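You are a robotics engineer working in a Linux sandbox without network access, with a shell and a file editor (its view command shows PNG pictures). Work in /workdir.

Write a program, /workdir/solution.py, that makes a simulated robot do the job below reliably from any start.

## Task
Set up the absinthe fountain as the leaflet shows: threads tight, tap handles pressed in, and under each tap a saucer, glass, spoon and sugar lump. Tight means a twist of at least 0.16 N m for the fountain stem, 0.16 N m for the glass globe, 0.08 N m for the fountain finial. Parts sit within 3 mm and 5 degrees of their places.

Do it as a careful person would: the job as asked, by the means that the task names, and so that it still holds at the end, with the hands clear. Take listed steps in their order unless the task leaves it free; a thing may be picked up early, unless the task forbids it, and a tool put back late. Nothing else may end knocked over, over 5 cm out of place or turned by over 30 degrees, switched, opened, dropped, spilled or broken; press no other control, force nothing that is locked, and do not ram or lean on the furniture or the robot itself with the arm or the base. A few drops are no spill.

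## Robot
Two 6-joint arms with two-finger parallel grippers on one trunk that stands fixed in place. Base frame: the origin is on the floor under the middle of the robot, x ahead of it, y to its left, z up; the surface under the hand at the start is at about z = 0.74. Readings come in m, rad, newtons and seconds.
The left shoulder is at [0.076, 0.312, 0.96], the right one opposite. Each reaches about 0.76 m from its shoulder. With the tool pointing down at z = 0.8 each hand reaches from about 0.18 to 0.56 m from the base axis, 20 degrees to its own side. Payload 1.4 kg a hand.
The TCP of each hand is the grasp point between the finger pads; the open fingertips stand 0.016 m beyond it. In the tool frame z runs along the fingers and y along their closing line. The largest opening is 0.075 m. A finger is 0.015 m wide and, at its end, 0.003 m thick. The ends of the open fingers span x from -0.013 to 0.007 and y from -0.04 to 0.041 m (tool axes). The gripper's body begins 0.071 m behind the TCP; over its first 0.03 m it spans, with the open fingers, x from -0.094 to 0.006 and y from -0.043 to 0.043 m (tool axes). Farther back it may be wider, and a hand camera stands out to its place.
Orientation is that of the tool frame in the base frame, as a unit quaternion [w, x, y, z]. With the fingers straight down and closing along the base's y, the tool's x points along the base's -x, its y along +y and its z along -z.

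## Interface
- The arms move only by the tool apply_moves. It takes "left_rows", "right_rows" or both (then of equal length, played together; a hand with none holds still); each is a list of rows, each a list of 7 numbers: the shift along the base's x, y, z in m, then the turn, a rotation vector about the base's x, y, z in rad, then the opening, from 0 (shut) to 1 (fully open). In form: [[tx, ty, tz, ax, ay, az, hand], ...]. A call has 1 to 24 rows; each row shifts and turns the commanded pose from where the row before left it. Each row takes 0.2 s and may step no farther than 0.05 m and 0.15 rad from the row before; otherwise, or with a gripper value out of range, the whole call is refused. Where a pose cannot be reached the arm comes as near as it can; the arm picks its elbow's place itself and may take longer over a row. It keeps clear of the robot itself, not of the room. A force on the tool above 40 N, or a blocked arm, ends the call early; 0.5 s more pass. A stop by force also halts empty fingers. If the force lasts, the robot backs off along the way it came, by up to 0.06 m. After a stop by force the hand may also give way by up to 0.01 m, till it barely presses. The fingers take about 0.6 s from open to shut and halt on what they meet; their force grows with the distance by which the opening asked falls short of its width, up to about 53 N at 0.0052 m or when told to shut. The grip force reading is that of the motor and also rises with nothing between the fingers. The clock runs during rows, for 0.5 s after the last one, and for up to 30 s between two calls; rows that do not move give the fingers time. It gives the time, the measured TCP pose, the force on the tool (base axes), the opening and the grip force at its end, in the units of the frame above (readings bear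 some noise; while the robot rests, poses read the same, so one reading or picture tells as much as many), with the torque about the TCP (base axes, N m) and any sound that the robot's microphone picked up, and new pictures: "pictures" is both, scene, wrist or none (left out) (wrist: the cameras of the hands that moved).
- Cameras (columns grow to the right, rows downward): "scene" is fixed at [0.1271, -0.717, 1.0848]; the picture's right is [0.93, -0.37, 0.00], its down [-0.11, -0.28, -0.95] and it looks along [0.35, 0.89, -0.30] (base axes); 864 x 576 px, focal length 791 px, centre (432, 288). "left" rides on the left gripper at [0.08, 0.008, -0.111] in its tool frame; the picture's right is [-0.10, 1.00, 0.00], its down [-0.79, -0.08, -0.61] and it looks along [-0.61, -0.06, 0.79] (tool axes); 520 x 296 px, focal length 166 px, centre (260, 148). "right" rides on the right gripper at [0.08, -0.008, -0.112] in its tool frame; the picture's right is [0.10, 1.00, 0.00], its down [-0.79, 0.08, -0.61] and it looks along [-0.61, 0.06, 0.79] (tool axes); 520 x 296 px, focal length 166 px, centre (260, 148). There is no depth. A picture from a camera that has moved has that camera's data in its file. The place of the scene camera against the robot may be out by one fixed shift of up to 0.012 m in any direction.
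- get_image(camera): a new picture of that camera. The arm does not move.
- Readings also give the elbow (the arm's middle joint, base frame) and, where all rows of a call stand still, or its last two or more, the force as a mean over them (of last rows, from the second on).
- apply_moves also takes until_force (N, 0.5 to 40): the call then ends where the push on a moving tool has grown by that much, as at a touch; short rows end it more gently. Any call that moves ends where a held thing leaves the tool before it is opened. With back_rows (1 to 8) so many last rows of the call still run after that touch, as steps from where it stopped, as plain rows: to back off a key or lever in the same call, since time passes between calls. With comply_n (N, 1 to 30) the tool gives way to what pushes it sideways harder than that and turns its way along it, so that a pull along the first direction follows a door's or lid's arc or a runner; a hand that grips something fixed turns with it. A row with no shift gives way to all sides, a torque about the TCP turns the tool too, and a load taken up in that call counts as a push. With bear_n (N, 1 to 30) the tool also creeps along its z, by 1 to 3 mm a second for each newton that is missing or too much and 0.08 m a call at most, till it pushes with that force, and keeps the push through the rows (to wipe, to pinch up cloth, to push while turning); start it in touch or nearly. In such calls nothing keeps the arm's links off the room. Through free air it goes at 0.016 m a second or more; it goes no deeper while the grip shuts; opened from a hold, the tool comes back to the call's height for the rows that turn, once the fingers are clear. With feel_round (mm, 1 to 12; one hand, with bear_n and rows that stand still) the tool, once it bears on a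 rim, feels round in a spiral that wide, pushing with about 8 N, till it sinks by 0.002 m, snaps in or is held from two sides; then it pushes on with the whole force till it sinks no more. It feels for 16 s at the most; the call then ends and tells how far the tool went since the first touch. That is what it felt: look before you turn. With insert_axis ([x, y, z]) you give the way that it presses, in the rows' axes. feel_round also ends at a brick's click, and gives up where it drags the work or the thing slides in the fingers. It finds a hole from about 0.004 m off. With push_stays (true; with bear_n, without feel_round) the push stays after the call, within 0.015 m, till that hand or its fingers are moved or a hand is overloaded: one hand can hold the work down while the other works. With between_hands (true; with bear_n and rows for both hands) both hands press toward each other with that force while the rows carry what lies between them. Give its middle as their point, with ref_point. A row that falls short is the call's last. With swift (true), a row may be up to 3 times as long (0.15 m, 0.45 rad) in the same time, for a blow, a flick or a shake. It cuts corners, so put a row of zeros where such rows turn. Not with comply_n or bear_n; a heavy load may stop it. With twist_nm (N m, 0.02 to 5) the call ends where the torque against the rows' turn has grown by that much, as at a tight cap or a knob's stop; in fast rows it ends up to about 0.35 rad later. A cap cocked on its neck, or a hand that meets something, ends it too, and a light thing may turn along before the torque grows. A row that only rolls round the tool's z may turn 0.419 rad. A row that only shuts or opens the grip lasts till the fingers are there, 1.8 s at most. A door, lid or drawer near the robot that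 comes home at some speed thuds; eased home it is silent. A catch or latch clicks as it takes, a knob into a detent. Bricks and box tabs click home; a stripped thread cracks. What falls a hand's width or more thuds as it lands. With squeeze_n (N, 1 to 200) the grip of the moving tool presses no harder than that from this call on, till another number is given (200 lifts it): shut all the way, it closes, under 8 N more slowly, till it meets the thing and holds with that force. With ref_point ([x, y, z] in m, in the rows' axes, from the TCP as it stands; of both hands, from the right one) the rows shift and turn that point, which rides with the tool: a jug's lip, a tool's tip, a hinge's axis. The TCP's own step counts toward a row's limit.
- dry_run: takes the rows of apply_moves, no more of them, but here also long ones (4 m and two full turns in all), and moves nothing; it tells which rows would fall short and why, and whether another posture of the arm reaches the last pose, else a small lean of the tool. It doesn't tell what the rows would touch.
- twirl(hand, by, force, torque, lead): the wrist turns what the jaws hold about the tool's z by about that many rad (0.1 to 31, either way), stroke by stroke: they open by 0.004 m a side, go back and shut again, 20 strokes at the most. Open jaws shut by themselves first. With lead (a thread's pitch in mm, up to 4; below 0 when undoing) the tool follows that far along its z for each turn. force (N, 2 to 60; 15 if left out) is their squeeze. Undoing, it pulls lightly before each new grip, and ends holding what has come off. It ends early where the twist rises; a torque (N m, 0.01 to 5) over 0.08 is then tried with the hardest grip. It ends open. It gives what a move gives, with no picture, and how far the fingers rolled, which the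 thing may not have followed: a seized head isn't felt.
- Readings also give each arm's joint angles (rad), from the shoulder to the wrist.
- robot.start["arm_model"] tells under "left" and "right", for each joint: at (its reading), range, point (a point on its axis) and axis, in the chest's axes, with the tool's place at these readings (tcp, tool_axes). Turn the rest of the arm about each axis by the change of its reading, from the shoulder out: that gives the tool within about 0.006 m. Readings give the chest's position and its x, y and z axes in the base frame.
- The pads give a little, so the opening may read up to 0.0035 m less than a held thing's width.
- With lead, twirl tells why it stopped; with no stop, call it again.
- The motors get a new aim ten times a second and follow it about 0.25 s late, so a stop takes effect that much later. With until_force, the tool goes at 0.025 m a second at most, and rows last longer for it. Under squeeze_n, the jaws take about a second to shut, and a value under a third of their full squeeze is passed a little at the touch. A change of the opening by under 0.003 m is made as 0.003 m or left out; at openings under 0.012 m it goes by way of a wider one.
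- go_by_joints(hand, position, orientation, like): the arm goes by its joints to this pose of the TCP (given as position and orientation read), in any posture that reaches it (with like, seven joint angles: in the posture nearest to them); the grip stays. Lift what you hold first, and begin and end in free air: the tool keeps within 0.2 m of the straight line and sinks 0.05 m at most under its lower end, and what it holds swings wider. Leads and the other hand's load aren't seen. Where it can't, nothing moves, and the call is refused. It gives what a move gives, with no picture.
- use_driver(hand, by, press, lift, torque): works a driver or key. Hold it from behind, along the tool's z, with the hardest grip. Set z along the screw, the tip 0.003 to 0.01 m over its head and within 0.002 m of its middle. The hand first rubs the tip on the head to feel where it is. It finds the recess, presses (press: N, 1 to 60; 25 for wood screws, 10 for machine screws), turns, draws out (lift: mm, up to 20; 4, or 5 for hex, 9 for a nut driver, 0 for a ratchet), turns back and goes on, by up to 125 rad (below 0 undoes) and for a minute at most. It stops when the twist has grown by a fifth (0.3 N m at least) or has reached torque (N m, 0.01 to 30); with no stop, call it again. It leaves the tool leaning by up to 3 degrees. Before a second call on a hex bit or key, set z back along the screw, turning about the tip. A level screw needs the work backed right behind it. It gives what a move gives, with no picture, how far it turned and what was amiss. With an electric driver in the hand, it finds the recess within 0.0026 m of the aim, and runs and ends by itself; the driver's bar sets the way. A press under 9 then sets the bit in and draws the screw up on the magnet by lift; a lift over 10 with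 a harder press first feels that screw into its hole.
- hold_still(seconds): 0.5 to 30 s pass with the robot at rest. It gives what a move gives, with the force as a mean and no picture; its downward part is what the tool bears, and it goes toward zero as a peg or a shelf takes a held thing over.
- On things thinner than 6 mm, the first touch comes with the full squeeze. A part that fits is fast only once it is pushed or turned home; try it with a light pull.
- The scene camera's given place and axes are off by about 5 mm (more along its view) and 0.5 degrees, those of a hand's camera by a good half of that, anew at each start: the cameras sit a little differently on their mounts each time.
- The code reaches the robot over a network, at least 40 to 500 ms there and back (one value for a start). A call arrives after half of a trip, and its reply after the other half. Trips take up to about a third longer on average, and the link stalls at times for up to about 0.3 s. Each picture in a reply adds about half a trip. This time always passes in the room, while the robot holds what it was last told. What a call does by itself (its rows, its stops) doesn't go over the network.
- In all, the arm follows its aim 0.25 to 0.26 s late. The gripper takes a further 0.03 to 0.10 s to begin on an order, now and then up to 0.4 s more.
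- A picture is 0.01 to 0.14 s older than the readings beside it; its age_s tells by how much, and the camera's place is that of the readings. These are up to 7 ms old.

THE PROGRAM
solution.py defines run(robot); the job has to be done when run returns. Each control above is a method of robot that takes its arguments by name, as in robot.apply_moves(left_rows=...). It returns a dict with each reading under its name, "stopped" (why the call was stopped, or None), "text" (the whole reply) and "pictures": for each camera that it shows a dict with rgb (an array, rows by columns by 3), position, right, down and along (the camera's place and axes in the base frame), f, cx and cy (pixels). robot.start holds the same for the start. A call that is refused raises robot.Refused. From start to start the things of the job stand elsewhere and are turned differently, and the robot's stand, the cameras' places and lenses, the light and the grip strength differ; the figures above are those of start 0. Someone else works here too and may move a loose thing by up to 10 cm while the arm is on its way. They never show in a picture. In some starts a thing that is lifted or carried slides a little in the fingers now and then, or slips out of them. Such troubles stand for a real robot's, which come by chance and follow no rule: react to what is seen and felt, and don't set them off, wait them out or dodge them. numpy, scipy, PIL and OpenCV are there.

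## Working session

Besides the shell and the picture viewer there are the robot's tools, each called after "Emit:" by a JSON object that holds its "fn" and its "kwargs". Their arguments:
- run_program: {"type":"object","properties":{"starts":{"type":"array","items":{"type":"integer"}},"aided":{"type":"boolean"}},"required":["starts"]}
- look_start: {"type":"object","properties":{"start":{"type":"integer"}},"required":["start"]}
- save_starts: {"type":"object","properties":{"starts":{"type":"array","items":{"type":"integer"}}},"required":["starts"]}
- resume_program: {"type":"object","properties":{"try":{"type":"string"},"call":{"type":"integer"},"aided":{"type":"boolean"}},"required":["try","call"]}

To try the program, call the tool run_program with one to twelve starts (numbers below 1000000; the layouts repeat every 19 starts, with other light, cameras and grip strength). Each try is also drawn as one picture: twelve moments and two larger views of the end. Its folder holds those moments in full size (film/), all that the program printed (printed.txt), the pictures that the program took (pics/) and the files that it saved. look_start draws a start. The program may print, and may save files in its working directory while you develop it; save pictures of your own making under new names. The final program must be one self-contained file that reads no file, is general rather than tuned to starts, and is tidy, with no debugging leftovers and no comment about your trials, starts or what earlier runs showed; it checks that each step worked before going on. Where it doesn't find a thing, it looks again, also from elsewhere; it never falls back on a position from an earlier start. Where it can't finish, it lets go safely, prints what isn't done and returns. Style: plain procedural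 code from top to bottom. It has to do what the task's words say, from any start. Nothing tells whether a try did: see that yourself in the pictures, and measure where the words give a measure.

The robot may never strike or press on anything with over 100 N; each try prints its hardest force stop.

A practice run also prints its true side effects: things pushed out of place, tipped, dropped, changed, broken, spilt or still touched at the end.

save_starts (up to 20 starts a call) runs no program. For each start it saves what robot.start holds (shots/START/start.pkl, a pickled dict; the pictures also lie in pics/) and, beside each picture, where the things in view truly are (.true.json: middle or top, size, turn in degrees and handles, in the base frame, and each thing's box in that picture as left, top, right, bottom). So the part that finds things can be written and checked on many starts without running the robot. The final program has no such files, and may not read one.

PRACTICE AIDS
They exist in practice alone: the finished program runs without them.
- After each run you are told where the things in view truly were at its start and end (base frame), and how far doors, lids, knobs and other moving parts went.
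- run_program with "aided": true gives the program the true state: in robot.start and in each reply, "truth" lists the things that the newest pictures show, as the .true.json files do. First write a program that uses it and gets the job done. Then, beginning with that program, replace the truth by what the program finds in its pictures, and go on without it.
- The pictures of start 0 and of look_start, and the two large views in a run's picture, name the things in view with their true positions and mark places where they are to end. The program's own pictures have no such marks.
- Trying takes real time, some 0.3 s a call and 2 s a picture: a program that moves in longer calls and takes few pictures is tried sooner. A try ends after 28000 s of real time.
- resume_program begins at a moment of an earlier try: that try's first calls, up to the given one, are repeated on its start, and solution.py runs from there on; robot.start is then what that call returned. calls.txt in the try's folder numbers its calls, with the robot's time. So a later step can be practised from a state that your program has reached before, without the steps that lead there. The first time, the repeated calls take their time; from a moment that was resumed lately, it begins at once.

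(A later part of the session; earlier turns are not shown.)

```bash
cd /workdir; cat src/head.py src/kin.py src/solid.py src/parts.py
```

```text
"""Sets up the absinthe fountain with two arms, guided by the hand cameras."""
from itertools import product
from types import SimpleNamespace as Bag

import cv2
import numpy as np
from scipy import linalg, ndimage, sparse
from scipy.spatial import ConvexHull
from scipy.spatial.transform import Rotation

cv2.setNumThreads(1)
rad = np.radians
norm = np.linalg.norm
rng = np.random.default_rng(0)
HANDS = ("left", "right")
SIDE = {"left": 1.0, "right": -1.0}
JOINTS = [0, 1, 3, 4, 5, 6]
Q_LOW = np.array([-2.583, -1.535, 0.035, -1.535, 0.035, -2.059])
Q_HIGH = np.array([3.019, 2.059, 3.054, 1.535, 3.106, 2.059])
SHOULDER_Z = 0.96
UPPER, FORE_X, FORE_Z, WRIST, PALM, CRANK = 0.264, 0.245, 0.06, 0.074, 0.1663, 0.044
EX, EY, EZ = np.eye(3)


def unit(v):
    v = np.asarray(v, float)
    return v / np.maximum(np.linalg.norm(v, axis=-1, keepdims=True), 1e-12)


def rot(v):
    return Rotation.from_rotvec(v).as_matrix()


def rotvec(R):
    return Rotation.from_matrix(R).as_rotvec()


def pose(R=np.eye(3), p=(0, 0, 0)):
    R, p = np.asarray(R, float), np.asarray(p, float)
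    T = np.zeros(np.broadcast_shapes(R.shape[:-2], p.shape[:-1]) + (4, 4))
    T[..., :3, :3], T[..., :3, 3], T[..., 3, 3] = R, p, 1
    return T


def inv(T):
    Rt = np.swapaxes(T[..., :3, :3], -1, -2)
    return pose(Rt, -(Rt @ T[..., :3, 3:])[..., 0])


def carry(T, pts):
    return np.asarray(pts) @ np.swapaxes(T[..., :3, :3], -1, -2) + T[..., None, :3, 3] if np.ndim(pts) > 1 else (T[..., :3, :3] @ pts) + T[..., :3, 3]


def turn_about(point, turn):
    R = rot(turn)
    return pose(R, point - R @ point)


def axis_turn(k, a):
    c, s = np.cos(a), np.sin(a)
    R = np.zeros(np.shape(a) + (3, 3))
    i, j = (k + 1) % 3, (k + 2) % 3
    R[..., k, k], R[..., i, i], R[..., j, j], R[..., i, j], R[..., j, i] = 1, c, c, -s, s
    return R


def links(hand, q):
    """Frames of the turret, upper arm, forearm, wrist, wrist yaw and tool for joint angles q."""
    q, s = np.asarray(q, float), SIDE[hand]
    A = pose(axis_turn(2, -s * q[..., 0]), (0.06, 0.3 * s, SHOULDER_Z))
    B = A @ pose(axis_turn(1, q[..., 1]), (0.02, 0, 0))
    C = B @ pose(axis_turn(1, q[..., 2] - np.pi / 2), (0, 0, UPPER))
    D = C @ pose(axis_turn(1, q[..., 3]), (FORE_X, 0, FORE_Z))
    E = D @ pose(axis_turn(2, s * (q[..., 4] - np.pi / 2)), (WRIST, 0, 0))
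    F = E @ pose(axis_turn(0, -s * q[..., 5])) @ pose([[0, 0, 1], [0, 1, 0], [-1, 0, 0]], (PALM, 0, -CRANK))
    return A, B, C, D, E, F


def fk(hand, q):
    return links(hand, q)[5]


def ik(hand, T):
    """Joint angles for tool poses, and by how much (rad) they stay inside the limits."""
    s = SIDE[hand]
    x, z = T[..., :3, 0], T[..., :3, 2]
    w = T[..., :3, 3] - PALM * z - CRANK * x - (0.06, 0.3 * s, SHOULDER_Z)
    yaw = np.arctan2(w[..., 1], w[..., 0])
    c, n = np.cos(yaw), np.sin(yaw)
    zr, zl = c * z[..., 0] + n * z[..., 1], c * z[..., 1] - n * z[..., 0]
    swing, pitch = np.arcsin(np.clip(zl, -1, 1)), np.arctan2(-z[..., 2], zr)
    pitch = np.where(pitch < -2.0, pitch + 2 * np.pi, pitch)
    r = np.hypot(w[..., 0], w[..., 1]) - 0.02 - WRIST * np.cos(pitch)
    h = w[..., 2] + WRIST * np.sin(pitch)
    fore = np.hypot(FORE_X, FORE_Z)
    bend = (r * r + h * h - UPPER ** 2 - fore ** 2) / (2 * UPPER * fore)
    elbow = np.arccos(np.clip(bend, -1, 1))
    q2 = np.arctan2(r, h) - np.arctan2(fore * np.sin(elbow), UPPER + fore * np.cos(elbow))
    q3 = elbow + np.arctan2(FORE_Z, FORE_X)
    E = axis_turn(2, yaw) @ axis_turn(1, pitch) @ axis_turn(2, swing)
    local = (np.swapaxes(E, -1, -2) @ x[..., None])[..., 0]
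    roll = np.arctan2(local[..., 1], -local[..., 2])
    q = np.stack([-s * yaw, q2, q3, pitch - q2 - q3 + np.pi / 2, np.pi / 2 + s * swing, -s * roll], -1)
    room = np.minimum(q - Q_LOW, Q_HIGH - q).min(-1)
    return q, np.minimum(room, np.where(bend < 1, elbow, (1 - bend) * 10))


def tool_frame(z, y):
    z = unit(z)
    x = unit(np.cross(y, z))
    return np.stack([x, np.cross(z, x), np.broadcast_to(z, x.shape)], -1)


def aim(azimuth, pitch, roll=0.0):
    """Tool orientation pointing along an azimuth, pitched below the level; roll 0 has the camera underneath."""
    return axis_turn(2, azimuth) @ axis_turn(1, np.asarray(pitch) + np.pi / 2) @ axis_turn(2, roll)
STRIDES = np.linspace(0, 1, 20)[1:] ** 1.5


def at(x=0, y=0, z=0, turn=(0, 0, 0)):
    """A pose from mm and a rotation vector in degrees."""
    return pose(rot(rad(turn)), np.array([x, y, z]) / 1000)


def lathe(profile, material, place=np.eye(4), solid=True, inside_from=99):
    """A solid of revolution from its outline, given as (radius, height) in mm, counterclockwise.

    Its links are pairs of surface points with their normals; a contour crosses those that turn away from the eye.
    The stretches of the outline from inside_from on show no contour.
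    """
    outline = np.array(profile, float) / 1000
    ends = np.roll(outline, -1, 0)
    low, top, cell = np.array([0, outline[:, 1].min() - 0.006]), outline.max(0), 0.0004
    grid = np.stack(np.meshgrid(*[np.arange(a, b + 0.006, cell) for a, b in zip(low, top)], indexing="ij"), -1)
    distance, inside = np.full(grid.shape[:2], np.inf), np.zeros(grid.shape[:2], bool)
    spacing = np.clip(top[0] / 9, 0.0012, 0.0035)
    normals = unit(ends - outline)[:, ::-1] * (1, -1)
    rings = []
    for k, (a, b) in enumerate(zip(outline, ends)):
        if a[1] != b[1]:
            inside ^= ((a[1] > grid[..., 1]) != (b[1] > grid[..., 1])) & (
                grid[..., 0] < a[0] + (grid[..., 1] - a[1]) * (b[0] - a[0]) / (b[1] - a[1]))
        if a[0] + b[0] > 0:
            along = np.clip((grid - a) @ (b - a) / ((b - a) @ (b - a)), 0, 1)
            distance = np.minimum(distance, norm(grid - a - along[..., None] * (b - a), axis=-1))
            first, last = [unit(normals[k] + n * (n @ normals[k] > 0.8)) for n in (normals[k - 1], normals[(k + 1) % len(normals)])]
            if k < inside_from:
                rings.append(np.linspace(np.r_[a, first], np.r_[b, last], int(norm(b - a) / spacing) + 2))
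    rings = np.concatenate(rings + [rings[0][:1]] * int(outline[:, 0].min() > 0 and inside_from > len(outline)))
    turn = np.linspace(0, 2 * np.pi, int(2 * np.pi * top[0] / spacing) + 7)
    c, s = np.cos(turn)[:, None], np.sin(turn)[:, None]
    r, z, nr, nz = rings.T
    mesh = np.stack([r * c, r * s, z + 0 * c, nr * c, nr * s, nz + 0 * c], -1)
    links = np.concatenate([np.concatenate([mesh[1:, :-1], mesh[1:, 1:]], -1).reshape(-1, 12),
                            np.concatenate([mesh[:-1], mesh[1:]], -1).reshape(-1, 12)])
    links = links[(norm(links[:, :6] - links[:, 6:], axis=1) > 1e-6) & (norm(links[:, :2], axis=1) > 1e-4)]
    return Bag(planes=None, place=place, material=material, solid=solid, links=links, skin=mesh[1:].reshape(-1, 6),
               table=np.float32(np.where(inside, -distance, distance)), low=low, cell=cell,
               box=np.array([[-top[0], -top[0], outline[:, 1].min()], [top[0], top[0], top[1]]]))


def hull(corners, material, place=np.eye(4), solid=True):
    """A convex solid from its corners in mm."""
    corners = np.array(corners, float) / 1000
    body = ConvexHull(corners)
    spacing = np.clip(np.ptp(corners, axis=0).max() / 60, 0.0015, 0.02)
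    links, skin = [], []
    for k, (face, neighbours) in enumerate(zip(body.simplices, body.neighbors)):
        normal = body.equations[k, :3]
        for corner, neighbour in enumerate(neighbours):
            a, b = corners[np.delete(face, corner)]
            if neighbour > k and normal @ body.equations[neighbour, :3] < 0.9999:
                count = int(norm(b - a) / spacing) + 1
                links += [np.r_[p, normal, p, body.equations[neighbour, :3]] for p in a + np.outer(np.arange(count) + 0.5, b - a) / count]
        count = int(norm(np.cross(*(corners[face[1:]] - corners[face[0]]))) / (3 * spacing) ** 2) + 1
        skin.append(np.c_[rng.dirichlet(np.ones(3), count) @ corners[face], np.tile(normal, (count, 1))])
    links = np.array(links)
    return Bag(planes=np.unique(body.equations.round(6), axis=0), place=place, material=material, solid=solid, links=links,
               skin=np.concatenate(skin + [np.c_[links[:, :3], unit(links[:, 3:6] + links[:, 9:])]]),
               box=np.array([corners.min(0), corners.max(0)]))


def slab(outline, bottom, top, material, place=np.eye(4)):
    return hull([(x, y, z) for x, y in outline for z in (bottom, top)], material, place)


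def block(low, high, material, place=np.eye(4)):
    return slab([(x, y) for x in (low[0], high[0]) for y in (low[1], high[1])], low[2], high[2], material, place)


def rod(radius, bottom, top, material, place=np.eye(4), solid=True):
    return lathe([(0, bottom), (radius, bottom), (radius, top), (0, top)], material, place, solid)


def piece_distance(piece, p):
    if piece.planes is not None:
        outside = np.sqrt(np.maximum(np.maximum(piece.box[0] - p, p - piece.box[1]), 0) ** 2 @ np.ones(3))
        inside = (piece.planes[:, :3] @ p.T + piece.planes[:, 3:]).max(0)
        return np.where(outside > 0, np.maximum(outside, inside), inside)
    r, z = np.sqrt(p[:, 0] ** 2 + p[:, 1] ** 2) / piece.cell, (p[:, 2] - piece.low[1]) / piece.cell
    i, j = np.minimum(r, len(piece.table) - 1), np.clip(z, 0, piece.table.shape[1] - 1)
    near, beyond = piece.table[(i + 0.5).astype(int), (j + 0.5).astype(int)], np.sqrt((r - i) ** 2 + (z - j) ** 2) * piece.cell
    return np.where(beyond > 0, np.sqrt(beyond * (beyond + 0.012) + near ** 2), near)


def pieces_distance(pieces, points):
    return np.min([piece_distance(p, (points - p.place[:3, 3]) @ p.place[:3, :3]) for p in pieces if p.solid] + [np.ones(len(points))], 0)


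def thinned(points, spacing):
    """Indices that keep one of the points in each cell of a grid."""
    cells = np.floor(points / spacing).astype(np.int64)
    return np.unique(cells @ 10007 ** np.arange(points.shape[1]), return_index=True)[1]


def shape(*pieces, **traits):
    """Joins pieces; what lies buried in another piece is left out of the links and the skin."""
    links, skins, materials, paints = [], [], [], []
    for piece in pieces:
        R, rest = piece.place[:3, :3], [p for p in pieces if p is not piece]
        alike = [p for p in rest if p.material == piece.material]
        own = (piece.links.reshape(-1, 3) @ R.T).reshape(-1, 4, 3) + np.outer((1, 0, 1, 0), piece.place[:3, 3])
        lean = 0.0005 * (own[:, 1] - own[:, 3])
        kept = (pieces_distance(rest, own[:, 0]) > -0.0004) & (
            np.minimum(pieces_distance(alike, own[:, 0] + lean), pieces_distance(alike, own[:, 0] - lean)) > -0.0002)
        links.append(own[kept])
        materials += [piece.material] * kept.sum()
        skin = np.c_[carry(piece.place, piece.skin[:, :3]), piece.skin[:, 3:] @ R.T]
        skins.append(skin[(pieces_distance(rest, skin[:, :3] + 0.001 * skin[:, 3:]) > 0) & piece.solid])
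        paints += [piece.material] * len(skins[-1])
    links, skin = np.concatenate(links), np.concatenate(skins)
    box = np.array([f(np.r_[links[:, 0], skin[:, :3]], 0) for f in (np.min, np.max)])
    size = norm(box[1] - box[0]) / 2
    few = thinned(skin[:, :3], np.clip(size / 9, 0.003, 0.008))
    crease = (norm(links[:, 0] - links[:, 2], axis=1) < 1e-6) & ((links[:, 1] * links[:, 3]).sum(1) < 0.85)
    tangents = np.concatenate([links[:, 1::2], -(links[:, ::2] * links[:, 1::2]).sum(2, keepdims=True)], 2)
    return Bag(pieces=pieces, links=np.float32(links), tangents=np.float32(tangents.transpose(1, 2, 0)).copy(), crease=crease, materials=np.array(materials), skin=skin[few, :3],
               sparse=skin[thinned(skin[:, :3], np.clip(size / 4, 0.005, 0.02)), :3], normals=skin[few, 3:], paints=np.array(paints)[few], centre=box.mean(0), size=size,
               corners=np.stack(np.meshgrid(*box.T), -1).reshape(-1, 3), **traits)


def opaque(form, place, slack=0.0004):
    """The pieces of a shape that can hide something, each with its place and by how much it counts as thinner."""
    return [(piece, place @ piece.place, slack) for piece in form.pieces if piece.solid and piece.material != GLASS]


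def blocked(screens, points, eye):
    """Which of the points some opaque pieces hide from the eye."""
    result = np.zeros(len(points), bool)
    for piece, frame, slack in screens:
        p, way = ((points - frame[:3, 3]) @ frame[:3, :3]).T, ((eye - points) @ frame[:3, :3]).T + 1e-12
        if piece.planes is None:
            a, b = (piece.box[0, :, None] + slack - p) / way, (piece.box[1, :, None] - slack - p) / way
            enter, leave = np.minimum(a, b).max(0, initial=0), np.maximum(a, b).min(0, initial=1)
        else:
            slope = piece.planes[:, :3] @ way
            cuts = -(piece.planes[:, :3] @ p + piece.planes[:, 3:] + slack) / slope
            enter, leave = np.where(slope < 0, cuts, 0).max(0, initial=0), np.where(slope >= 0, cuts, 1).min(0, initial=1)
        hit = np.nonzero((enter < leave) & ~result)[0]
        if piece.planes is None and len(hit):
            steps = enter[hit, None] + (leave - enter)[hit, None] * STRIDES
            inner = piece_distance(piece, (p[:, hit, None] + steps * way[:, hit, None]).reshape(3, -1).T)
            hit = hit[inner.reshape(steps.shape).min(1) < -slack]
        result[hit] = True
    return result


def contour(form, place, eye):
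    """Points on the edges that an eye sees of a shape: their outward normals, materials, and which are on an outline."""
    local = (eye - place[:3, 3]) @ place[:3, :3]
    a, b = np.float32([*local, 1]) @ form.tangents
    outline = (a > 0) != (b > 0)
    found = np.nonzero(outline | form.crease & (a > 0) & (form.materials != GLASS))[0]
    (p, n, q, m), a, b, outline = form.links[found].transpose(1, 0, 2), a[found], b[found], outline[found]
    share = np.where(outline, a / np.where(outline, a - b, 1), 0)[:, None]
    points = p + share * (q - p)
    normals = np.where(outline[:, None], n + share * (m - n), np.cross(np.cross(n, m), local - points))
    return carry(place, points), unit(normals) @ place[:3, :3].T, form.materials[found], outline
GOLD, STEEL, GLASS, WHITE, WOOD, RED, BLUE, BLACK, GREY = range(9)
ALONG_X = (0, 90, 0)
FINGER_CORNERS = [(x, y, z) for z, back, thick in ((16, -9, 3), (-40, -60, 19), (-52, -94, 24), (-68, -94, 24))
                  for x in (6, back) for y in (0, thick)]
FINGERS = {side: shape(hull(np.multiply(FINGER_CORNERS, (1, side, 1)), GREY)) for side in (1, -1)}
HAND_BODY = shape(block((-94, -45, -100), (4, 45, -66), GREY), rod(32, -170, -100, GREY, at(-44)))


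def hand_parts(opening):
    return [(form, at(y=500 * side * opening)) for side, form in FINGERS.items()] + [(HAND_BODY, np.eye(4))]


def tap(side):
    turn = at(turn=(0, 0, 90 - 90 * side))
    return [rod(4.9, 15, 79, GOLD, turn @ at(z=9.2, turn=ALONG_X)),
            lathe([(0, 0), (7.4, 0), (9.3, 3), (9.3, 22.4), (5.8, 22.4), (4.8, 21.4), (4.8, 8), (0, 8)], GOLD, turn @ at(86)),
            rod(3, 93, 111, GOLD, turn @ at(z=9.5, turn=ALONG_X)),
            rod(3, -1, 11, GOLD, turn @ at(111, 0, 9.2, (0, 135, 0))),
            rod(3, -11.8, 3, GOLD, turn @ at(118))]


def edgeless(piece):
    piece.links = piece.links[:0]
    return piece


def part(*pieces, folds=0, mass=0.0, balance=None, rests=((0, 0, 0),), falls=()):
    """A kind of thing, upright as it is assembled.

    Folds counts its like turns about the upright (0: round), and balance is the height of its centre of weight in mm.
    Rests are the ways it lies on the table, each a tilt and a spin in degrees and the height of its support in mm.
    Falls are the tilts at which it may lie only after it has been dropped.
    """
    form = shape(*pieces, folds=folds, mass=mass, rests=[], usual=len(rests))
    form.weight_at = form.skin.mean(0) if balance is None else balance / 1000 * EZ
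    for tilt, spin, height in [*rests, *[(tilt, 90, 0) for tilt in falls]]:
        turned = at(turn=(0, tilt, 0)) @ at(turn=(0, 0, spin))
        low = carry(turned, form.links[:, 0])[:, 2].min()
        form.rests.append(pose(p=np.r_[-carry(turned, form.centre)[:2], height / 1000 - low]) @ turned)
    return form


SHAPES = {
    "leaflet": part(block((0, -210, 0), (2, 210, 304), WHITE, at(z=1, turn=(0, 30, 0))),
                    edgeless(block((2, -210, 0), (192, 210, 1), GREY)),
                    edgeless(hull([(x, y, z) for x, z in ((4, 0), (124, 208), (192, 0)) for y in (-126, 126)], GREY)), folds=1),
    "plinth": part(block((-175, -62.5, 0), (175, 62.5, 20), WHITE),
                   lathe([(0, 20), (3.7, 20), (3.7, 30.5), (2.9, 31.5), (2.9, 33), (0, 33)], GOLD),
                   *[lathe([(36.2, 15), (37.2, 15), (37.2, 20), (36.2, 20)], STEEL, at(x), solid=False) for x in (-118, 118)],
                   folds=2),
    "stem": part(lathe([(4.4, 0), (22.9, 0), (22.9, 5), (15.7, 10), (10.9, 18), (8.9, 30), (9.2, 50), (13.4, 70), (15.5, 90),
                        (13.3, 110), (9.9, 135), (8.5, 160), (8.3, 190), (14.4, 200), (14.4, 210), (4.2, 210), (4.2, 237), (3, 240),
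                        (0, 240), (0, 14), (4.4, 14)], GOLD), mass=0.46, balance=96, rests=((0, 0, 0), (92.4, 0, 0))),
    "bar": part(lathe([(5.2, 0), (15.5, 0), (17.8, 3.5), (17.8, 15), (16.3, 18.4), (5.2, 18.4)], GOLD), *tap(1), *tap(-1),
                folds=2, mass=0.19, rests=((0, 0, 19.7),), falls=(43, 90, 180)),
    "bar stand": part(block((-60, -23.5, 0), (60, 23.5, 15.3), WOOD), rod(15.8, 15.3, 31.5, WOOD), folds=2),
    "washer": part(lathe([(5.4, 0), (15.9, 0), (15.9, 3), (5.4, 3)], RED), mass=0.003, rests=((0, 0, 16), (0, 0, 0))),
    "washer stand": part(lathe([(0, 0), (21.8, 0), (21.8, 6), (8.7, 6), (8.7, 16), (4, 16), (4, 23), (0, 23)], WOOD)),
    "globe": part(lathe([(5, 0), (25, 0), (25, 4), (21, 7), (29, 16), (0, 16), (0, 12), (5, 12)], GOLD),
                  lathe([(30, 16), (43.5, 30), (53.5, 52), (55.5, 72), (50.5, 98), (40, 116), (31.5, 129), (33, 140), (30, 140),
                         (28, 128), (37.5, 114.5), (47.3, 97), (51.7, 72), (49.3, 53), (39.5, 32), (28, 20)], GLASS, inside_from=8),
                  mass=0.43, balance=52, rests=((0, 0, 0), (66, 0, 0)), falls=(58, 75, 84, 93, 101, 112, 180)),
    "handle": part(lathe([(0, 0), (3.7, 0), (4.5, 1), (4.5, 13.7), (7.9, 13.7), (7.9, 17), (0, 17)], GOLD),
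                   block((-10.8, -2.7, 17), (10.8, 2.7, 35), BLACK), folds=2, mass=0.015, rests=((105, 90, 0), (0, 0, 4.3))),
    "holder": part(block((-51.5, -20, 0), (51.5, 20, 18), WOOD), folds=2),
    "guard": part(lathe([(0, 0), (25, 0), (25, 3), (2.9, 4.5), (2.9, 101), (6.7, 101), (6.7, 112.6), (0, 112.6)], STEEL), mass=0.06,
                  falls=(99.5,)),
    "lid": part(lathe([(0, 0), (27.8, 0), (27.8, 7.6), (36.2, 7.6), (36.2, 15.6), (28, 21.5), (14, 26.6), (2.2, 28), (2.2, 36.6),
                       (0, 36.6)], GOLD), mass=0.14, falls=(150,)),
    "finial": part(lathe([(2.4, 0), (9.1, 0), (9.1, 3.2), (6.6, 7), (10.8, 12.2), (10.8, 22.5), (4.7, 30), (0, 33), (0, 10),
                          (2.4, 10)], GOLD), mass=0.04, rests=((90, 0, 0), (0, 0, 0))),
    "saucer": part(lathe([(0, 0), (34.5, 0), (35.5, 5), (50, 15.6), (48.6, 17.8), (33.5, 7.5), (32.5, 4.3), (0, 4.3)], WHITE),
                   lathe([(50, 15.6), (52.3, 15.6), (52.3, 18.2), (48.6, 18.2)], BLUE), mass=0.12, falls=(180,)),
    "glass": part(lathe([(0, 0), (31, 0), (31, 2.5), (10, 7), (7.5, 12), (7.5, 27), (11, 35), (19.5, 43), (22, 55), (19.7, 65), (28, 81),
                         (34.5, 126), (32.5, 126), (25, 80), (15, 60), (0, 42)], GLASS, inside_from=12), mass=0.21, balance=58,
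                  falls=(88.2, 180)),
    "spoon": part(slab([(47.5, 0), (19.7, 21), (-27.4, 21), (-42.7, 4.6), (-42.7, -4.6), (-27.4, -21), (19.7, -21)], 0, 2, STEEL),
                  slab([(-40, 4.6), (-108, 6.6), (-111.3, 3), (-111.3, -3), (-108, -6.6), (-40, -4.6)], 0, 2, STEEL),
                  folds=1, mass=0.025, rests=((0, 0, 12), (0, 0, 0))),
    "rack": part(block((40, -75, 0), (50, 75, 12), WOOD), block((-50, -75, 0), (-40, 75, 12), WOOD),
                 block((-42, -8, 0), (42, 8, 4), WOOD), folds=2),
    "sugar": part(block((-7.8, -7.8, 0), (7.8, 7.8, 16), WHITE), folds=4, mass=0.004, rests=((0, 0, 4), (0, 0, 0))),
    "dish": part(lathe([(0, 0), (34.4, 0), (39, 7.5), (37, 8.2), (32.6, 4), (0, 4)], STEEL)),
}
SHAPES["crowned lid"] = part(*SHAPES["lid"].pieces, Bag(**{**vars(SHAPES["finial"].pieces[0]), "place": at(z=28)}), mass=0.18,
                             falls=(126,))
BALL = part(lathe([(56 * np.sin(a), 56 - 56 * np.cos(a)) for a in np.linspace(0, np.pi, 13)], GLASS), rests=((0, 0, 0), (0, 0, 13)))
KEEP_OFF = shape(block((-130, -130, -200), (130, 130, 0), GREY))
TABLE_HALF = np.array([0.25, 0.6])
TABLE = shape(block((-250, -600, -30), (250, 600, 0), GREY))
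SURROUNDINGS = shape(block((-250, -1300, -300), (250, 600, 0), GREY), block((252, -1500, -300), (600, 1500, 900), GREY),
                     block((-250, -1300, 0), (250, -680, 200), GREY),
                     *[block((x, start, low), (260, end, high), GREY) for start, end in ((-1500, -520), (-40, 1500))
                       for x, low, high in ((198, 94, 126), (222, 126, 900))])
```

```bash
cd /workdir; cat src/arm.py src/plan.py
```

```text
STIFFNESS = np.array([80.0, 80.0, 80.0, 10.0, 10.0, 10.0])
STICTION = np.array([2.5, 3.5, 3.5, 3.5, 3.0, 2.5]) * 1e-3
LINK_MASSES = [(1, 1.47, (0, 0, 0.132)), (2, 0.98, (0.12, 0, 0.054)), (3, 0.47, (0.06, 0, 0)),
               (4, 0.4, (0, 0, 0)), (5, 0.7, (-0.035, 0, -0.09))]
LEAST_BEND = 0.36
MAX_GAP = 0.075
MAX_LAG = 0.075
MAX_LIFT_LAG = 0.088
MAX_BRIEF_LAG = 0.183

S = Bag(robot=None, now=None, table=None, aim={}, gap={}, sag={}, held={}, offset={}, flex={}, mount={}, things={}, fields={}, grips={},
        adrift=set(), doubted=set(), failures=[])


class Trouble(Exception):
    """A step did not go as planned and has to be tried again."""


class Impasse(Exception):
    """A step cannot be done."""


MISHAPS = (Trouble, ValueError, TypeError, AttributeError, LookupError, ArithmeticError)


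def jacobian(hand, q, point=None):
    """Turn (first three rows) and shift of a point riding on the tool, for each joint."""
    frames, s = links(hand, q), SIDE[hand]
    point = frames[5][..., :3, 3] if point is None else point
    axes = np.stack([k * f[..., :3, i] for f, i, k in zip(frames, (2, 1, 1, 1, 2, 2), (-s, 1, 1, 1, s, -s))], -2)
    origins = np.stack([frames[k][..., :3, 3] for k in (0, 1, 2, 3, 4, 4)], -2)
    return np.swapaxes(np.concatenate([axes, np.cross(axes, point[..., None, :] - origins)], -1), -1, -2)


def own_torque(hand, q):
    frames, torque = links(hand, q), np.zeros(np.shape(q))
    for k, mass, centre in LINK_MASSES:
        torque[..., :k + 1] -= 9.81 * mass * jacobian(hand, q, carry(frames[k], np.array(centre, float)))[..., 5, :k + 1]
    return torque


def weight_torque(hand, q, form, places):
    return -9.81 * form.mass * jacobian(hand, q, carry(places, form.weight_at))[..., 5, :]


def load_torque(hand, q):
    held = S.held[hand]
    return weight_torque(hand, q, held.shape, fk(hand, q) @ held.in_hand) if held else np.zeros(np.shape(q))


def told_joints(hand, q, torque):
    """The joint command at which the true angles are q, under outside torques."""
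    return q - S.offset[hand] - S.flex[hand] * (own_torque(hand, q - S.offset[hand]) + torque) - torque / STIFFNESS


def read_joints(hand):
    q = np.array(S.now[hand + "_joint angles"])[JOINTS]
    J = jacobian(hand, q)[3:]
    return q + J.T @ np.linalg.solve(J @ J.T + 0.05 * np.eye(3), S.now[hand + "_position"] - fk(hand, q)[:3, 3])


def borne_torque(hand):
    """The torques that bend an arm now: its own weight, and what holds the joints off their command."""
    q = read_joints(hand)
    return own_torque(hand, q) + STIFFNESS * (q - aimed(hand))


def joints(hand):
    return read_joints(hand) + S.offset[hand] + S.flex[hand] * borne_torque(hand)


def tool(hand):
    return fk(hand, joints(hand))


def gap(hand):
    return S.now[hand + "_finger_gap"]


def call(name, **arguments):
    try:
        S.now = getattr(S.robot, name)(**arguments)
    except S.robot.Refused as refusal:
        raise Trouble(f"the robot refused a call ({refusal})")


def motor_aim(hand, q, push=0.0, point=None):
    """The joint command that holds the true joint angles q against the load, and pushes down at a point."""
    return told_joints(hand, q, load_torque(hand, q) + push * jacobian(hand, q, point)[..., 5, :]) + S.sag[hand]


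def most_push(hand, q, push, point, lag=MAX_LAG):
    """As much of a downward push as an arm can give before it is so far off its command that it counts as blocked."""
    pushes, q = push * np.linspace(0, 1, 21), np.atleast_2d(q)
    lags = norm(fk(hand, motor_aim(hand, q, pushes[:, None, None], point))[..., :3, 3] - fk(hand, q)[:, :3, 3], axis=-1).max(1)
    return pushes[(lags < lag) | (lags == lags.min())][-1]


def rows_to(hand, aims, gaps):
    """Rows that lead to joint commands, rounded as the robot rounds them, and the commanded pose after them."""
    T, rows = S.aim[hand], []
    aims = aims + np.maximum(LEAST_BEND - aims[:, 2:3], 0) * (0, -0.5, 1, -0.5, 0, 0)
    for goal, opening in zip(fk(hand, np.clip(aims, Q_LOW + 0.02, Q_HIGH - 0.02)), np.broadcast_to(gaps, len(aims))):
        shift, turn = np.round([goal[:3, 3] - T[:3, 3], rotvec(goal[:3, :3] @ T[:3, :3].T)], 4)
        rows.append([*shift, *turn, np.clip(opening / MAX_GAP, 0, 1)])
        T = pose(rot(turn) @ T[:3, :3], T[:3, 3] + shift)
    return np.array(rows).tolist(), T


def let_go(thing):
    thing.pose, thing.since = tool(thing.hand) @ thing.in_hand, S.now["clock"]
    S.held[thing.hand] = thing.hand = None


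def lose(thing, why):
    """Gives a thing up for lost; if it was held, the fingers open and draw back from whatever may still stand between them."""
    thing.lost, hand = True, thing.hand
    if hand:
        let_go(thing)
        get_clear(hand, thing.grip.opening + 0.01)
        thing.pose = shifted(thing.pose, -carry(inv(S.table) @ thing.pose, thing.shape.skin)[:, 2].min() * up())
    raise Trouble(f"the {thing.name} {why}")


def send(hand, aims, gaps=None, **options):
    """Plays a list of joint commands, one for each row; tells why it stopped early, if it did."""
    gaps = S.gap[hand] if gaps is None else np.asarray(gaps, float)
    rows, T = rows_to(hand, np.atleast_2d(aims), gaps)
    call("apply_moves", **{hand + "_rows": rows}, pictures="none", **options)
    S.aim[hand], S.gap[hand] = T, float(np.ravel(gaps)[-1])
    stopped, held = S.now["stopped"] or "fell short" * ("short" in S.now["text"]), S.held[hand]
    if stopped:
        q, hanging = read_joints(hand), np.clip(-S.now[hand + "_force"][2] / (9.81 * held.shape.mass), 0, 1) if held else 0
        S.aim[hand], S.sag[hand] = fk(hand, q - hanging * load_torque(hand, q) / STIFFNESS), np.zeros(6)
        S.adrift.add(hand)
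    if held and held.kind == "handle" and S.now["text"].rfind("snap") != S.now["text"].rfind("pop"):
        held.fast = S.now["text"].rfind("snap") > S.now["text"].rfind("pop")
    if held and ("left the tool" in stopped or gap(hand) < min(0.4 * held.grip.width, 0.004)):
        lose(held, "slipped out of the fingers")
    return stopped


def find_aim(hand):
    """A stop resets an arm's command; in free air that command can be told from where the arm hangs."""
    if hand in S.adrift and norm(held_back(hand, np.zeros(3))) > 0.006:
        q = read_joints(hand)
        log("  aim found", held_back(hand, np.zeros(3)) * 1000)  # dev
        S.aim[hand] = fk(hand, q - load_torque(hand, q) / STIFFNESS)


def held_back(hand, point):
    """How far a point on the tool is kept from where the command and the load would put it."""
    q = read_joints(hand)
    return jacobian(hand, q, carry(fk(hand, q), point))[3:] @ (aimed(hand) + load_torque(hand, q) / STIFFNESS - q)


def aimed(hand):
    return ik(hand, S.aim[hand])[0]


def follow(hand, path, speed=1.0, push=0.0, point=None):
    """Moves through true joint angles, easing in and out; speed 1 is about 0.17 m a second."""
    path = np.concatenate([aimed(hand)[None], motor_aim(hand, np.atleast_2d(path), push and most_push(hand, path, push, point), point)])
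    fine = np.concatenate([np.linspace(a, b, 12, endpoint=False) for a, b in zip(path, path[1:])] + [path[-1:]])
    T = fk(hand, fine)
    turn = np.linalg.norm(rotvec(T[1:, :3, :3] @ np.swapaxes(T[:-1, :3, :3], 1, 2)), axis=1)
    cost = np.maximum(np.linalg.norm(np.diff(T[:, :3, 3], axis=0), axis=1) / 0.034, turn / 0.135)
    far = np.r_[0, np.cumsum(np.maximum(cost, np.abs(np.diff(fine, axis=0)).max(1) / 0.16) + 1e-9)] / speed
    legs = int(np.ceil(far[-1] / 21))
    for leg in range(legs):
        count = int(np.ceil(far[-1] / legs)) + 2
        pace = np.minimum(1, np.minimum(np.arange(1, count + 1), np.arange(count, 0, -1)) / 2.5)
        at = (leg + np.cumsum(pace) / pace.sum()) * far[-1] / legs
        aims = np.stack([np.interp(at, far, fine[:, j]) for j in range(6)], 1)
        step = np.diff(np.r_[aimed(hand)[None], aims], axis=0)
        stopped = send(hand, aims + STICTION * np.tanh(np.cumsum(step[::-1], 0)[::-1] / 0.004) * (speed < 0.6))
        if stopped:
            return stopped
    return None


def nudge(hand, goal, point, step):
    """Adds a step to the joint command, and with it what a point that rides on the tool still lacks of its place at the goal."""
    q = joints(hand)
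    here = carry(fk(hand, q), point)
    J = jacobian(hand, q, here)[3:]
    lack = carry(fk(hand, goal), point) - here - J @ step
    step = step + np.r_[np.linalg.solve(J[:, :3].T @ J[:, :3] + 0.002 * np.eye(3), 0.9 * J[:, :3].T @ lack), 0, 0, 0]
    send(hand, [aimed(hand) + step * min(1, 0.04 / (np.abs(step).max() + 1e-9))] * 2)


def settle(hand, goal, point=np.zeros(3), tolerance=0.0008, tries=7):
    """Brings a point that rides on the tool precisely to where it is at the goal's true joint angles; gives up if something is in the way."""
    for turn in range(tries):
        q = joints(hand)
        miss, step = carry(fk(hand, goal), point) - carry(fk(hand, q), point), np.r_[0, 0, 0, (goal - q)[1:4].sum(), (goal - q)[4:]]
        step *= np.abs(step) > 0.012
        if norm(miss) < tolerance * (1 + turn / 10) and np.abs(step).max() < 0.025:
            break
        if held_back(hand, point) @ unit(miss) > 0.011:
            log("  settle blocked", miss * 1000, held_back(hand, point) * 1000, felt(hand))  # dev
            follow(hand, q, 0.25)
            return False
        nudge(hand, goal, point, step)
    S.sag[hand] = S.sag[hand] + aimed(hand) - motor_aim(hand, goal)
    return True
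FINGER_LAYERS = [(14.5, -9, 3), (10.5, -12, 4), (6, -16, 5), (0.5, -21, 6.5), (-6, -27, 8.5), (-14, -35, 11),
                 (-24, -44, 14), (-36, -58, 18), (-50, -90, 24), (-62, -94, 24)]
FINGER_BALLS = np.array([(x, thick / 2, z, thick / 2) for z, back, thick in FINGER_LAYERS
                         for x in np.linspace(6 - thick / 2, back + thick / 2, 5 if z > -45 else 7)]) / 1000
PALM_BALLS = np.array([(x, y, -82, 17) for x in (-9, -32, -56, -79) for y in (-32, -11, 11, 32)]
                      + [(-44, 0, z, 35) for z in (-110, -135, -160)] + [(-82, 0, -105, 19)]
                      + [(x, 0, -120, 10) for x in (-4, 10, 24, 38, 52, 66)]) / 1000
ARM_BALLS = [(1, [(0, 0, z, 0.045) for z in (0.08, 0.14, 0.2)] + [(0, 0, UPPER, 0.065)]),
             (2, [(0, 0, FORE_Z, 0.055)] + [(x, 0, FORE_Z, 0.043) for x in (0.05, 0.1, 0.15, 0.2)] + [(FORE_X, 0, FORE_Z, 0.047)]),
             (3, [(0.035, 0, 0.02, 0.044), (WRIST, 0, 0.058, 0.047), (WRIST, 0, 0.005, 0.046)])]
ARM_COUNT = sum(len(balls) for _, balls in ARM_BALLS)
HAND_RADII = np.r_[FINGER_BALLS[:, 3], FINGER_BALLS[:, 3], PALM_BALLS[:, 3], 0.02]
RADII = np.r_[[ball[3] for _, balls in ARM_BALLS for ball in balls], HAND_RADII]
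JOINT_REACH = np.array([0.55, 0.6, 0.45, 0.28, 0.2, 0.13])


def hand_balls(hand, opening):
    """The middles of balls that fill the gripper and its camera, in the tool frame."""
    finger = FINGER_BALLS[:, :3] + np.multiply.outer(opening, EY / 2)[..., None, :]
    body = np.r_[PALM_BALLS[:, :3], [(0.0885, 0.008 * SIDE[hand], -0.1225)]]
    return np.concatenate([finger, finger * (1, -1, 1), np.broadcast_to(body, finger.shape[:-2] + body.shape)], -2)


def arm_balls(hand, q, opening):
    frames = links(hand, q)
    return np.concatenate([carry(frames[k], np.array(b)[:, :3]) for k, b in ARM_BALLS] + [carry(frames[5], hand_balls(hand, opening))], -2)


def other(hand):
    return HANDS[hand == "left"]


def world_pose(thing):
    return thing.pose if thing.hand is None else tool(thing.hand) @ thing.in_hand


def room_for(points, radii, skip=(), cap=0.03):
    """Least distance from each row of balls to the things in the room."""
    flat, sizes = points.reshape(-1, 3), np.broadcast_to(radii, points.shape[:-1]).ravel()
    least = np.full(len(flat), cap)
    low, high = flat.T - sizes - cap, flat.T + sizes + cap
    lowest, highest = low.min(1), high.max(1)
    for name, thing in S.things.items():
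        if name in skip or thing.absent:
            continue
        place = world_pose(thing) if S.held.get(thing.hand) is thing else thing.pose
        corners = carry(place, thing.shape.corners)
        a, b = corners.min(0), corners.max(0)
        if (a < highest).all() and (b > lowest).all():
            near = np.nonzero((low[2] < b[2]) & (high[1] > a[1]) & (low[1] < b[1]) & (high[0] > a[0]) & (low[0] < b[0]) & (high[2] > a[2]))[0]
            local = (flat[near] - place[:3, 3]) @ place[:3, :3]
            least[near] = np.minimum(least[near], pieces_distance(thing.shape.pieces, local) - sizes[near])
    return least.reshape(points.shape[:-1]).min(-1)


def room_between(points, radii, others):
    """Least distance from each row of balls to the balls of the other arm."""
    flat = points.reshape(-1, 3)
    least = np.full(len(flat), np.inf)
    near = np.nonzero(((flat > others.min(0) - 0.15) & (flat < others.max(0) + 0.15)).all(1))[0]
    for some in np.array_split(near, len(near) // 8000 + 1):
        square = (flat[some] ** 2).sum(1) + (others ** 2).sum(1)[:, None] - 2 * others @ flat[some].T
        least[some] = (np.sqrt(np.maximum(square, 0)) - RADII[:, None]).min(0)
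    return (least.reshape(points.shape[:-1]) - radii).min(-1)


def clearance(hand, q, opening=None, skip=(), load="skin", partner=True):
    """Room left round an arm and what it holds, for each row of true joint angles."""
    q, held = np.atleast_2d(q), S.held[hand]
    points = arm_balls(hand, q, max(S.gap[hand], gap(hand)) if opening is None else opening)
    skip = tuple(skip) + ((held.name,) if held else ())
    x, y, z = np.moveaxis(points[:, ARM_COUNT - 3:], -1, 0)
    trunk = np.where(z < 0.87, 0.14, 0.09) + np.where(z < 0.87, 0.017, 0.035) * ramp(np.abs(y), 0.2, 0.12) * ramp(z, 1.25, 1.15)
    body = np.minimum(np.hypot(x - 0.06, y - 0.3 * SIDE[hand]) - 0.05, x - trunk)
    elbow = np.maximum(points[:, 3, 0] - 0.135, np.abs(points[:, 3, 1]) - 0.09)
    result = np.minimum(room_for(points, RADII, skip), np.minimum((body - RADII[ARM_COUNT - 3:]).min(1), elbow))
    cargo = carry(fk(hand, q) @ held.in_hand, getattr(held.shape, load)) if held and load else None
    if cargo is not None:
        result = np.minimum(result, np.minimum(room_for(cargo, 0.0, skip), cargo[..., 0].min(1) - 0.14))
    if partner:
        others = arm_balls(other(hand), joints(other(hand)), gap(other(hand)))
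        result = np.minimum(result, room_between(points, RADII, others))
        if cargo is not None:
            result = np.minimum(result, room_between(cargo[:, ::2], 0.002, others))
    return result


def within_limits(q):
    return np.minimum(q - Q_LOW, Q_HIGH - q).min(-1) - 0.03


def laden_room(hand, q, form, places, lag=MAX_LAG):
    """The room that is left when a load makes the arm sag: an arm too far off its command counts as blocked."""
    told = told_joints(hand, q, weight_torque(hand, q, form, places))
    return np.minimum(within_limits(told), 12 * (lag - norm(fk(hand, told)[..., :3, 3] - fk(hand, q)[..., :3, 3], axis=-1)))


def solve(hand, T, lag=MAX_LAG):
    """True joint angles for true tool poses, with the room that the limits leave (below 0: out of reach)."""
    q, inside = ik(hand, T)
    stretch = np.where(inside < np.minimum(q - Q_LOW, Q_HIGH - q).min(-1), inside, 1.0)
    room = np.minimum(within_limits(q - S.offset[hand]), np.minimum(stretch, q[..., 2] - LEAST_BEND))
    held = S.held[hand]
    return q, np.minimum(room, laden_room(hand, q, held.shape, T @ held.in_hand, lag)) if held else room


def between(a, b, step=0.012):
    return np.linspace(a, b, int(np.abs(b - a) @ JOINT_REACH / step) + 2)


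def detours(hand, nodes, start, goal, count=40):
    """Joint angles to try on a way round: some near the nodes of a search, some with the arm drawn in or up."""
    T = fk(hand, nodes[np.int32(len(nodes) * np.sqrt(rng.uniform(size=count)))])
    reach, sway, lift, back = rng.choice([0.0, 0.4, 1.0, 2.0], (4, count, 1))
    shifts = (0.012 + 0.025 * reach) * rng.normal(size=(count, 3)) + 0.035 * lift * EZ - 0.035 * back * T[:, :3, 2]
    near = pose(rot(0.13 * sway * rng.normal(size=(count, 3))) @ T[:, :3, :3], T[:, :3, 3] + shifts)
    q = start + np.clip(rng.uniform(-0.3, 1.3, (count, 1)), 0, 1) * (goal - start)
    q[:, 1:5] += rng.uniform(0.6, 1.1, (count, 1)) * (rng.uniform((-0.6, 0.7, 0.2, 1.1), (-0.1, 1.9, 1.4, 2.0), (count, 4)) - q[:, 1:5])
    q, room = solve(hand, np.concatenate([near, fk(hand, q + 0.15 * sway * rng.normal(size=q.shape))]))
    return rng.permutation(q[room > 0])


def route(hand, goal, margin, skip, care):
    """A path of joint angles from where the arm is to the goal that keeps clear of everything known, or None.

    Two trees of clear moves are grown from its ends till they meet. Near an end that is tight, and with less care, less than the margin will do.
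    """
    ends = np.array([joints(hand), goal])
    tips, tight = fk(hand, ends)[:, :3, 3], np.minimum(clearance(hand, ends, skip=skip, load="sparse") - 0.002, margin * care)

    def clear(q):
        away = norm(fk(hand, q)[:, None, :3, 3] - tips, axis=-1) + 0.05 * np.abs(q[:, None] - ends).max(-1)
        return clearance(hand, q, skip=skip, load="sparse") >= np.minimum((tight + 0.13 * care * away).min(1), margin * (1 + care) / 2)

    def farthest(pairs, step):
        lines = [between(a, b, step) for a, b in pairs]
        fine = np.split(clear(np.concatenate(lines)), np.cumsum([len(line) for line in lines])[:-1])
        return [line[max(np.argmin(np.r_[good, False]) - 1, 0)] for line, good in zip(lines, fine)]

    def free(a, b):
        return all((farthest([(a, b)], step)[0] == b).all() for step in (0.08, 0.012))

    def grow(tree, targets):
        nearest = [min(tree, key=lambda path: np.abs(path[-1] - q) @ JOINT_REACH) for q in targets]
        paths = [path + [q] for path, q in zip(nearest, farthest([(path[-1], q) for path, q in zip(nearest, targets)], 0.013 + margin * care / 2))]
        tree += [path for path in paths if np.abs(path[-1] - path[-2]) @ JOINT_REACH > 0.02]
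        return paths

    if free(*ends):
        return ends[1:]
    trees = [[[end]] for end in ends]
    for turn in range(int(12 / care)):
        targets = detours(hand, np.array([path[-1] for path in trees[turn % 2]]), *ends)[:24]
        targets = targets[clear(targets)][:6] if len(targets) else targets
        grown = grow(trees[turn % 2], targets) if len(targets) else []
        met = [a + b[-2::-1] for a, b in zip(grown, grown and grow(trees[1 - turn % 2], [a[-1] for a in grown])) if (a[-1] == b[-1]).all()]
        for path in sorted(met, key=lambda path: (np.abs(np.diff(path, axis=0)) @ JOINT_REACH).sum()):
            path = path[::-1] if turn % 2 else path
            for k in range(len(path) - 2, 0, -1):
                if free(path[k - 1], path[k + 1]):
                    del path[k]
            if clearance(hand, np.concatenate([between(a, b, 0.006) for a, b in zip(path, path[1:])]), skip=skip).min() > min(tight.min() - 0.002, 0.003):
                return np.array(path[1:])
    return None


def plan_route(hand, goal, margin, skip=()):
    paths = (route(hand, goal, margin, skip, care) for care in (1, 0.5, 0.25, 0.15))
    return next((path for path in paths if path is not None), None)


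def go(hand, path, speed=1.0):
    find_aim(hand)
    S.sag[hand] = np.zeros(6)
    stopped = follow(hand, path, speed)
    if hand in S.adrift and not stopped:
        find_aim(hand)
        S.adrift.remove(hand)
        stopped = follow(hand, path[-1], 0.5)
    if stopped and norm(tool(hand)[:3, 3] - fk(hand, path[-1])[:3, 3]) > 0.02:
        raise Trouble(f"the {hand} arm was held up: {stopped}")


def travel(hand, goal, speed=1.0, margin=0.02, skip=()):
    """Moves by a clear route to true joint angles."""
    find_aim(hand)
    path = plan_route(hand, goal, margin, skip)
    if path is None:
        raise Trouble(f"no clear way for the {hand} arm")
    go(hand, path, speed)


def shifted(T, shifts):
    return pose(T[:3, :3], T[:3, 3] + shifts)


def way_out(hand, T, opening, loaded=False, skip=()):
    """The best short straight way by which the tool gets clear from a tight place, or what it holds gets to where it can rise.

    It gives the shifts along that way and a cost, or None.
    """
    back = -T[:3, 2]
    ways = [unit(back + k * up()) * length for k in (0, 0.5, 1.5, 50) for length in (0.03, 0.055)]
    ways += [unit(back + k * T[:3, 0]) * 0.04 for k in (-0.7, 0.7)]
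    if loaded:
        ways = ways[2:8] + [length * (axis_turn(2, a) @ unit((1, 0, rise))) for a in np.arange(18) * np.pi / 9
                            for rise, length in ((0.08, 0.07), (0.15, 0.13), (0.4, 0.1), (1, 0.06))]
    shifts = np.array(ways)[:, None] * np.array([0.06, 0.15, 0.3, 0.45, 0.6, 0.8, 1])[:, None] + loaded * 0.002 * up()
    first = clearance(hand, solve(hand, T)[0], opening, skip, partner=False)[0]
    q, reach = solve(hand, shifted(T, shifts), np.linspace(MAX_LIFT_LAG, MAX_LAG, 7))
    for some in np.split(np.arange(len(ways)), [6] if loaded else []):
        some = some[reach[some].min(1) > 0]
        some = some[clearance(hand, q[some, -1], opening, skip, partner=False) > 0.006] if len(some) else some
        if len(some) and loaded:
            cargo = carry(shifted(T, shifts[some, -1:] + np.outer((0.02, 0.04, 0.07), up())) @ S.held[hand].in_hand, S.held[hand].shape.skin[::2])
            some = some[room_for(cargo, 0.0, (*skip, S.held[hand].name)).min(1) > 0.004]
        if len(some):
            room = clearance(hand, q[some].reshape(-1, 6), opening, skip, partner=False).reshape(len(some), -1)
            cost = 60 * (0.02 - np.minimum(room[:, -1], 0.02)) + 100 * (0.008 - np.minimum(room, 0.008)).mean(1) + 3 * norm(shifts[some, -1], axis=1)
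            cost[room.min(1) < min(first - 0.001, 0.002)] = np.inf
            if cost.min() < (1.0 if loaded and some[0] < 6 else np.inf):
                return Bag(shifts=shifts[some[cost.argmin()]], cost=cost.min())
    return None


def add_thing(name, form, place):
    S.things[name] = Bag(name=name, kind=name.rstrip(" 12"), shape=form, pose=place, hand=None, in_hand=None, grip=None, since=0.0,
                         parent=None, seat=None, lost=False, absent=False, done=False, fast=False, sought=False, amiss=False, misses=0, faults=0,
                         home=None, onward=[], off=np.zeros(3), lead=np.zeros(3))
    return S.things[name]


def hand_mask(view):
    """Where the hand hides the room in its own camera's picture."""
    mask = np.zeros(view.rgb.shape[:2], np.uint8)
    pixels, depth = project(view, carry(view.tool, hand_balls(view.hand, view.gap)[:-7]))
    for (u, v), d, r in zip(pixels, depth, HAND_RADII):
        cv2.circle(mask, (int(u), int(v)), int((r + 0.002) / d * view.f * 1.1), 1, -1)
    return mask
```

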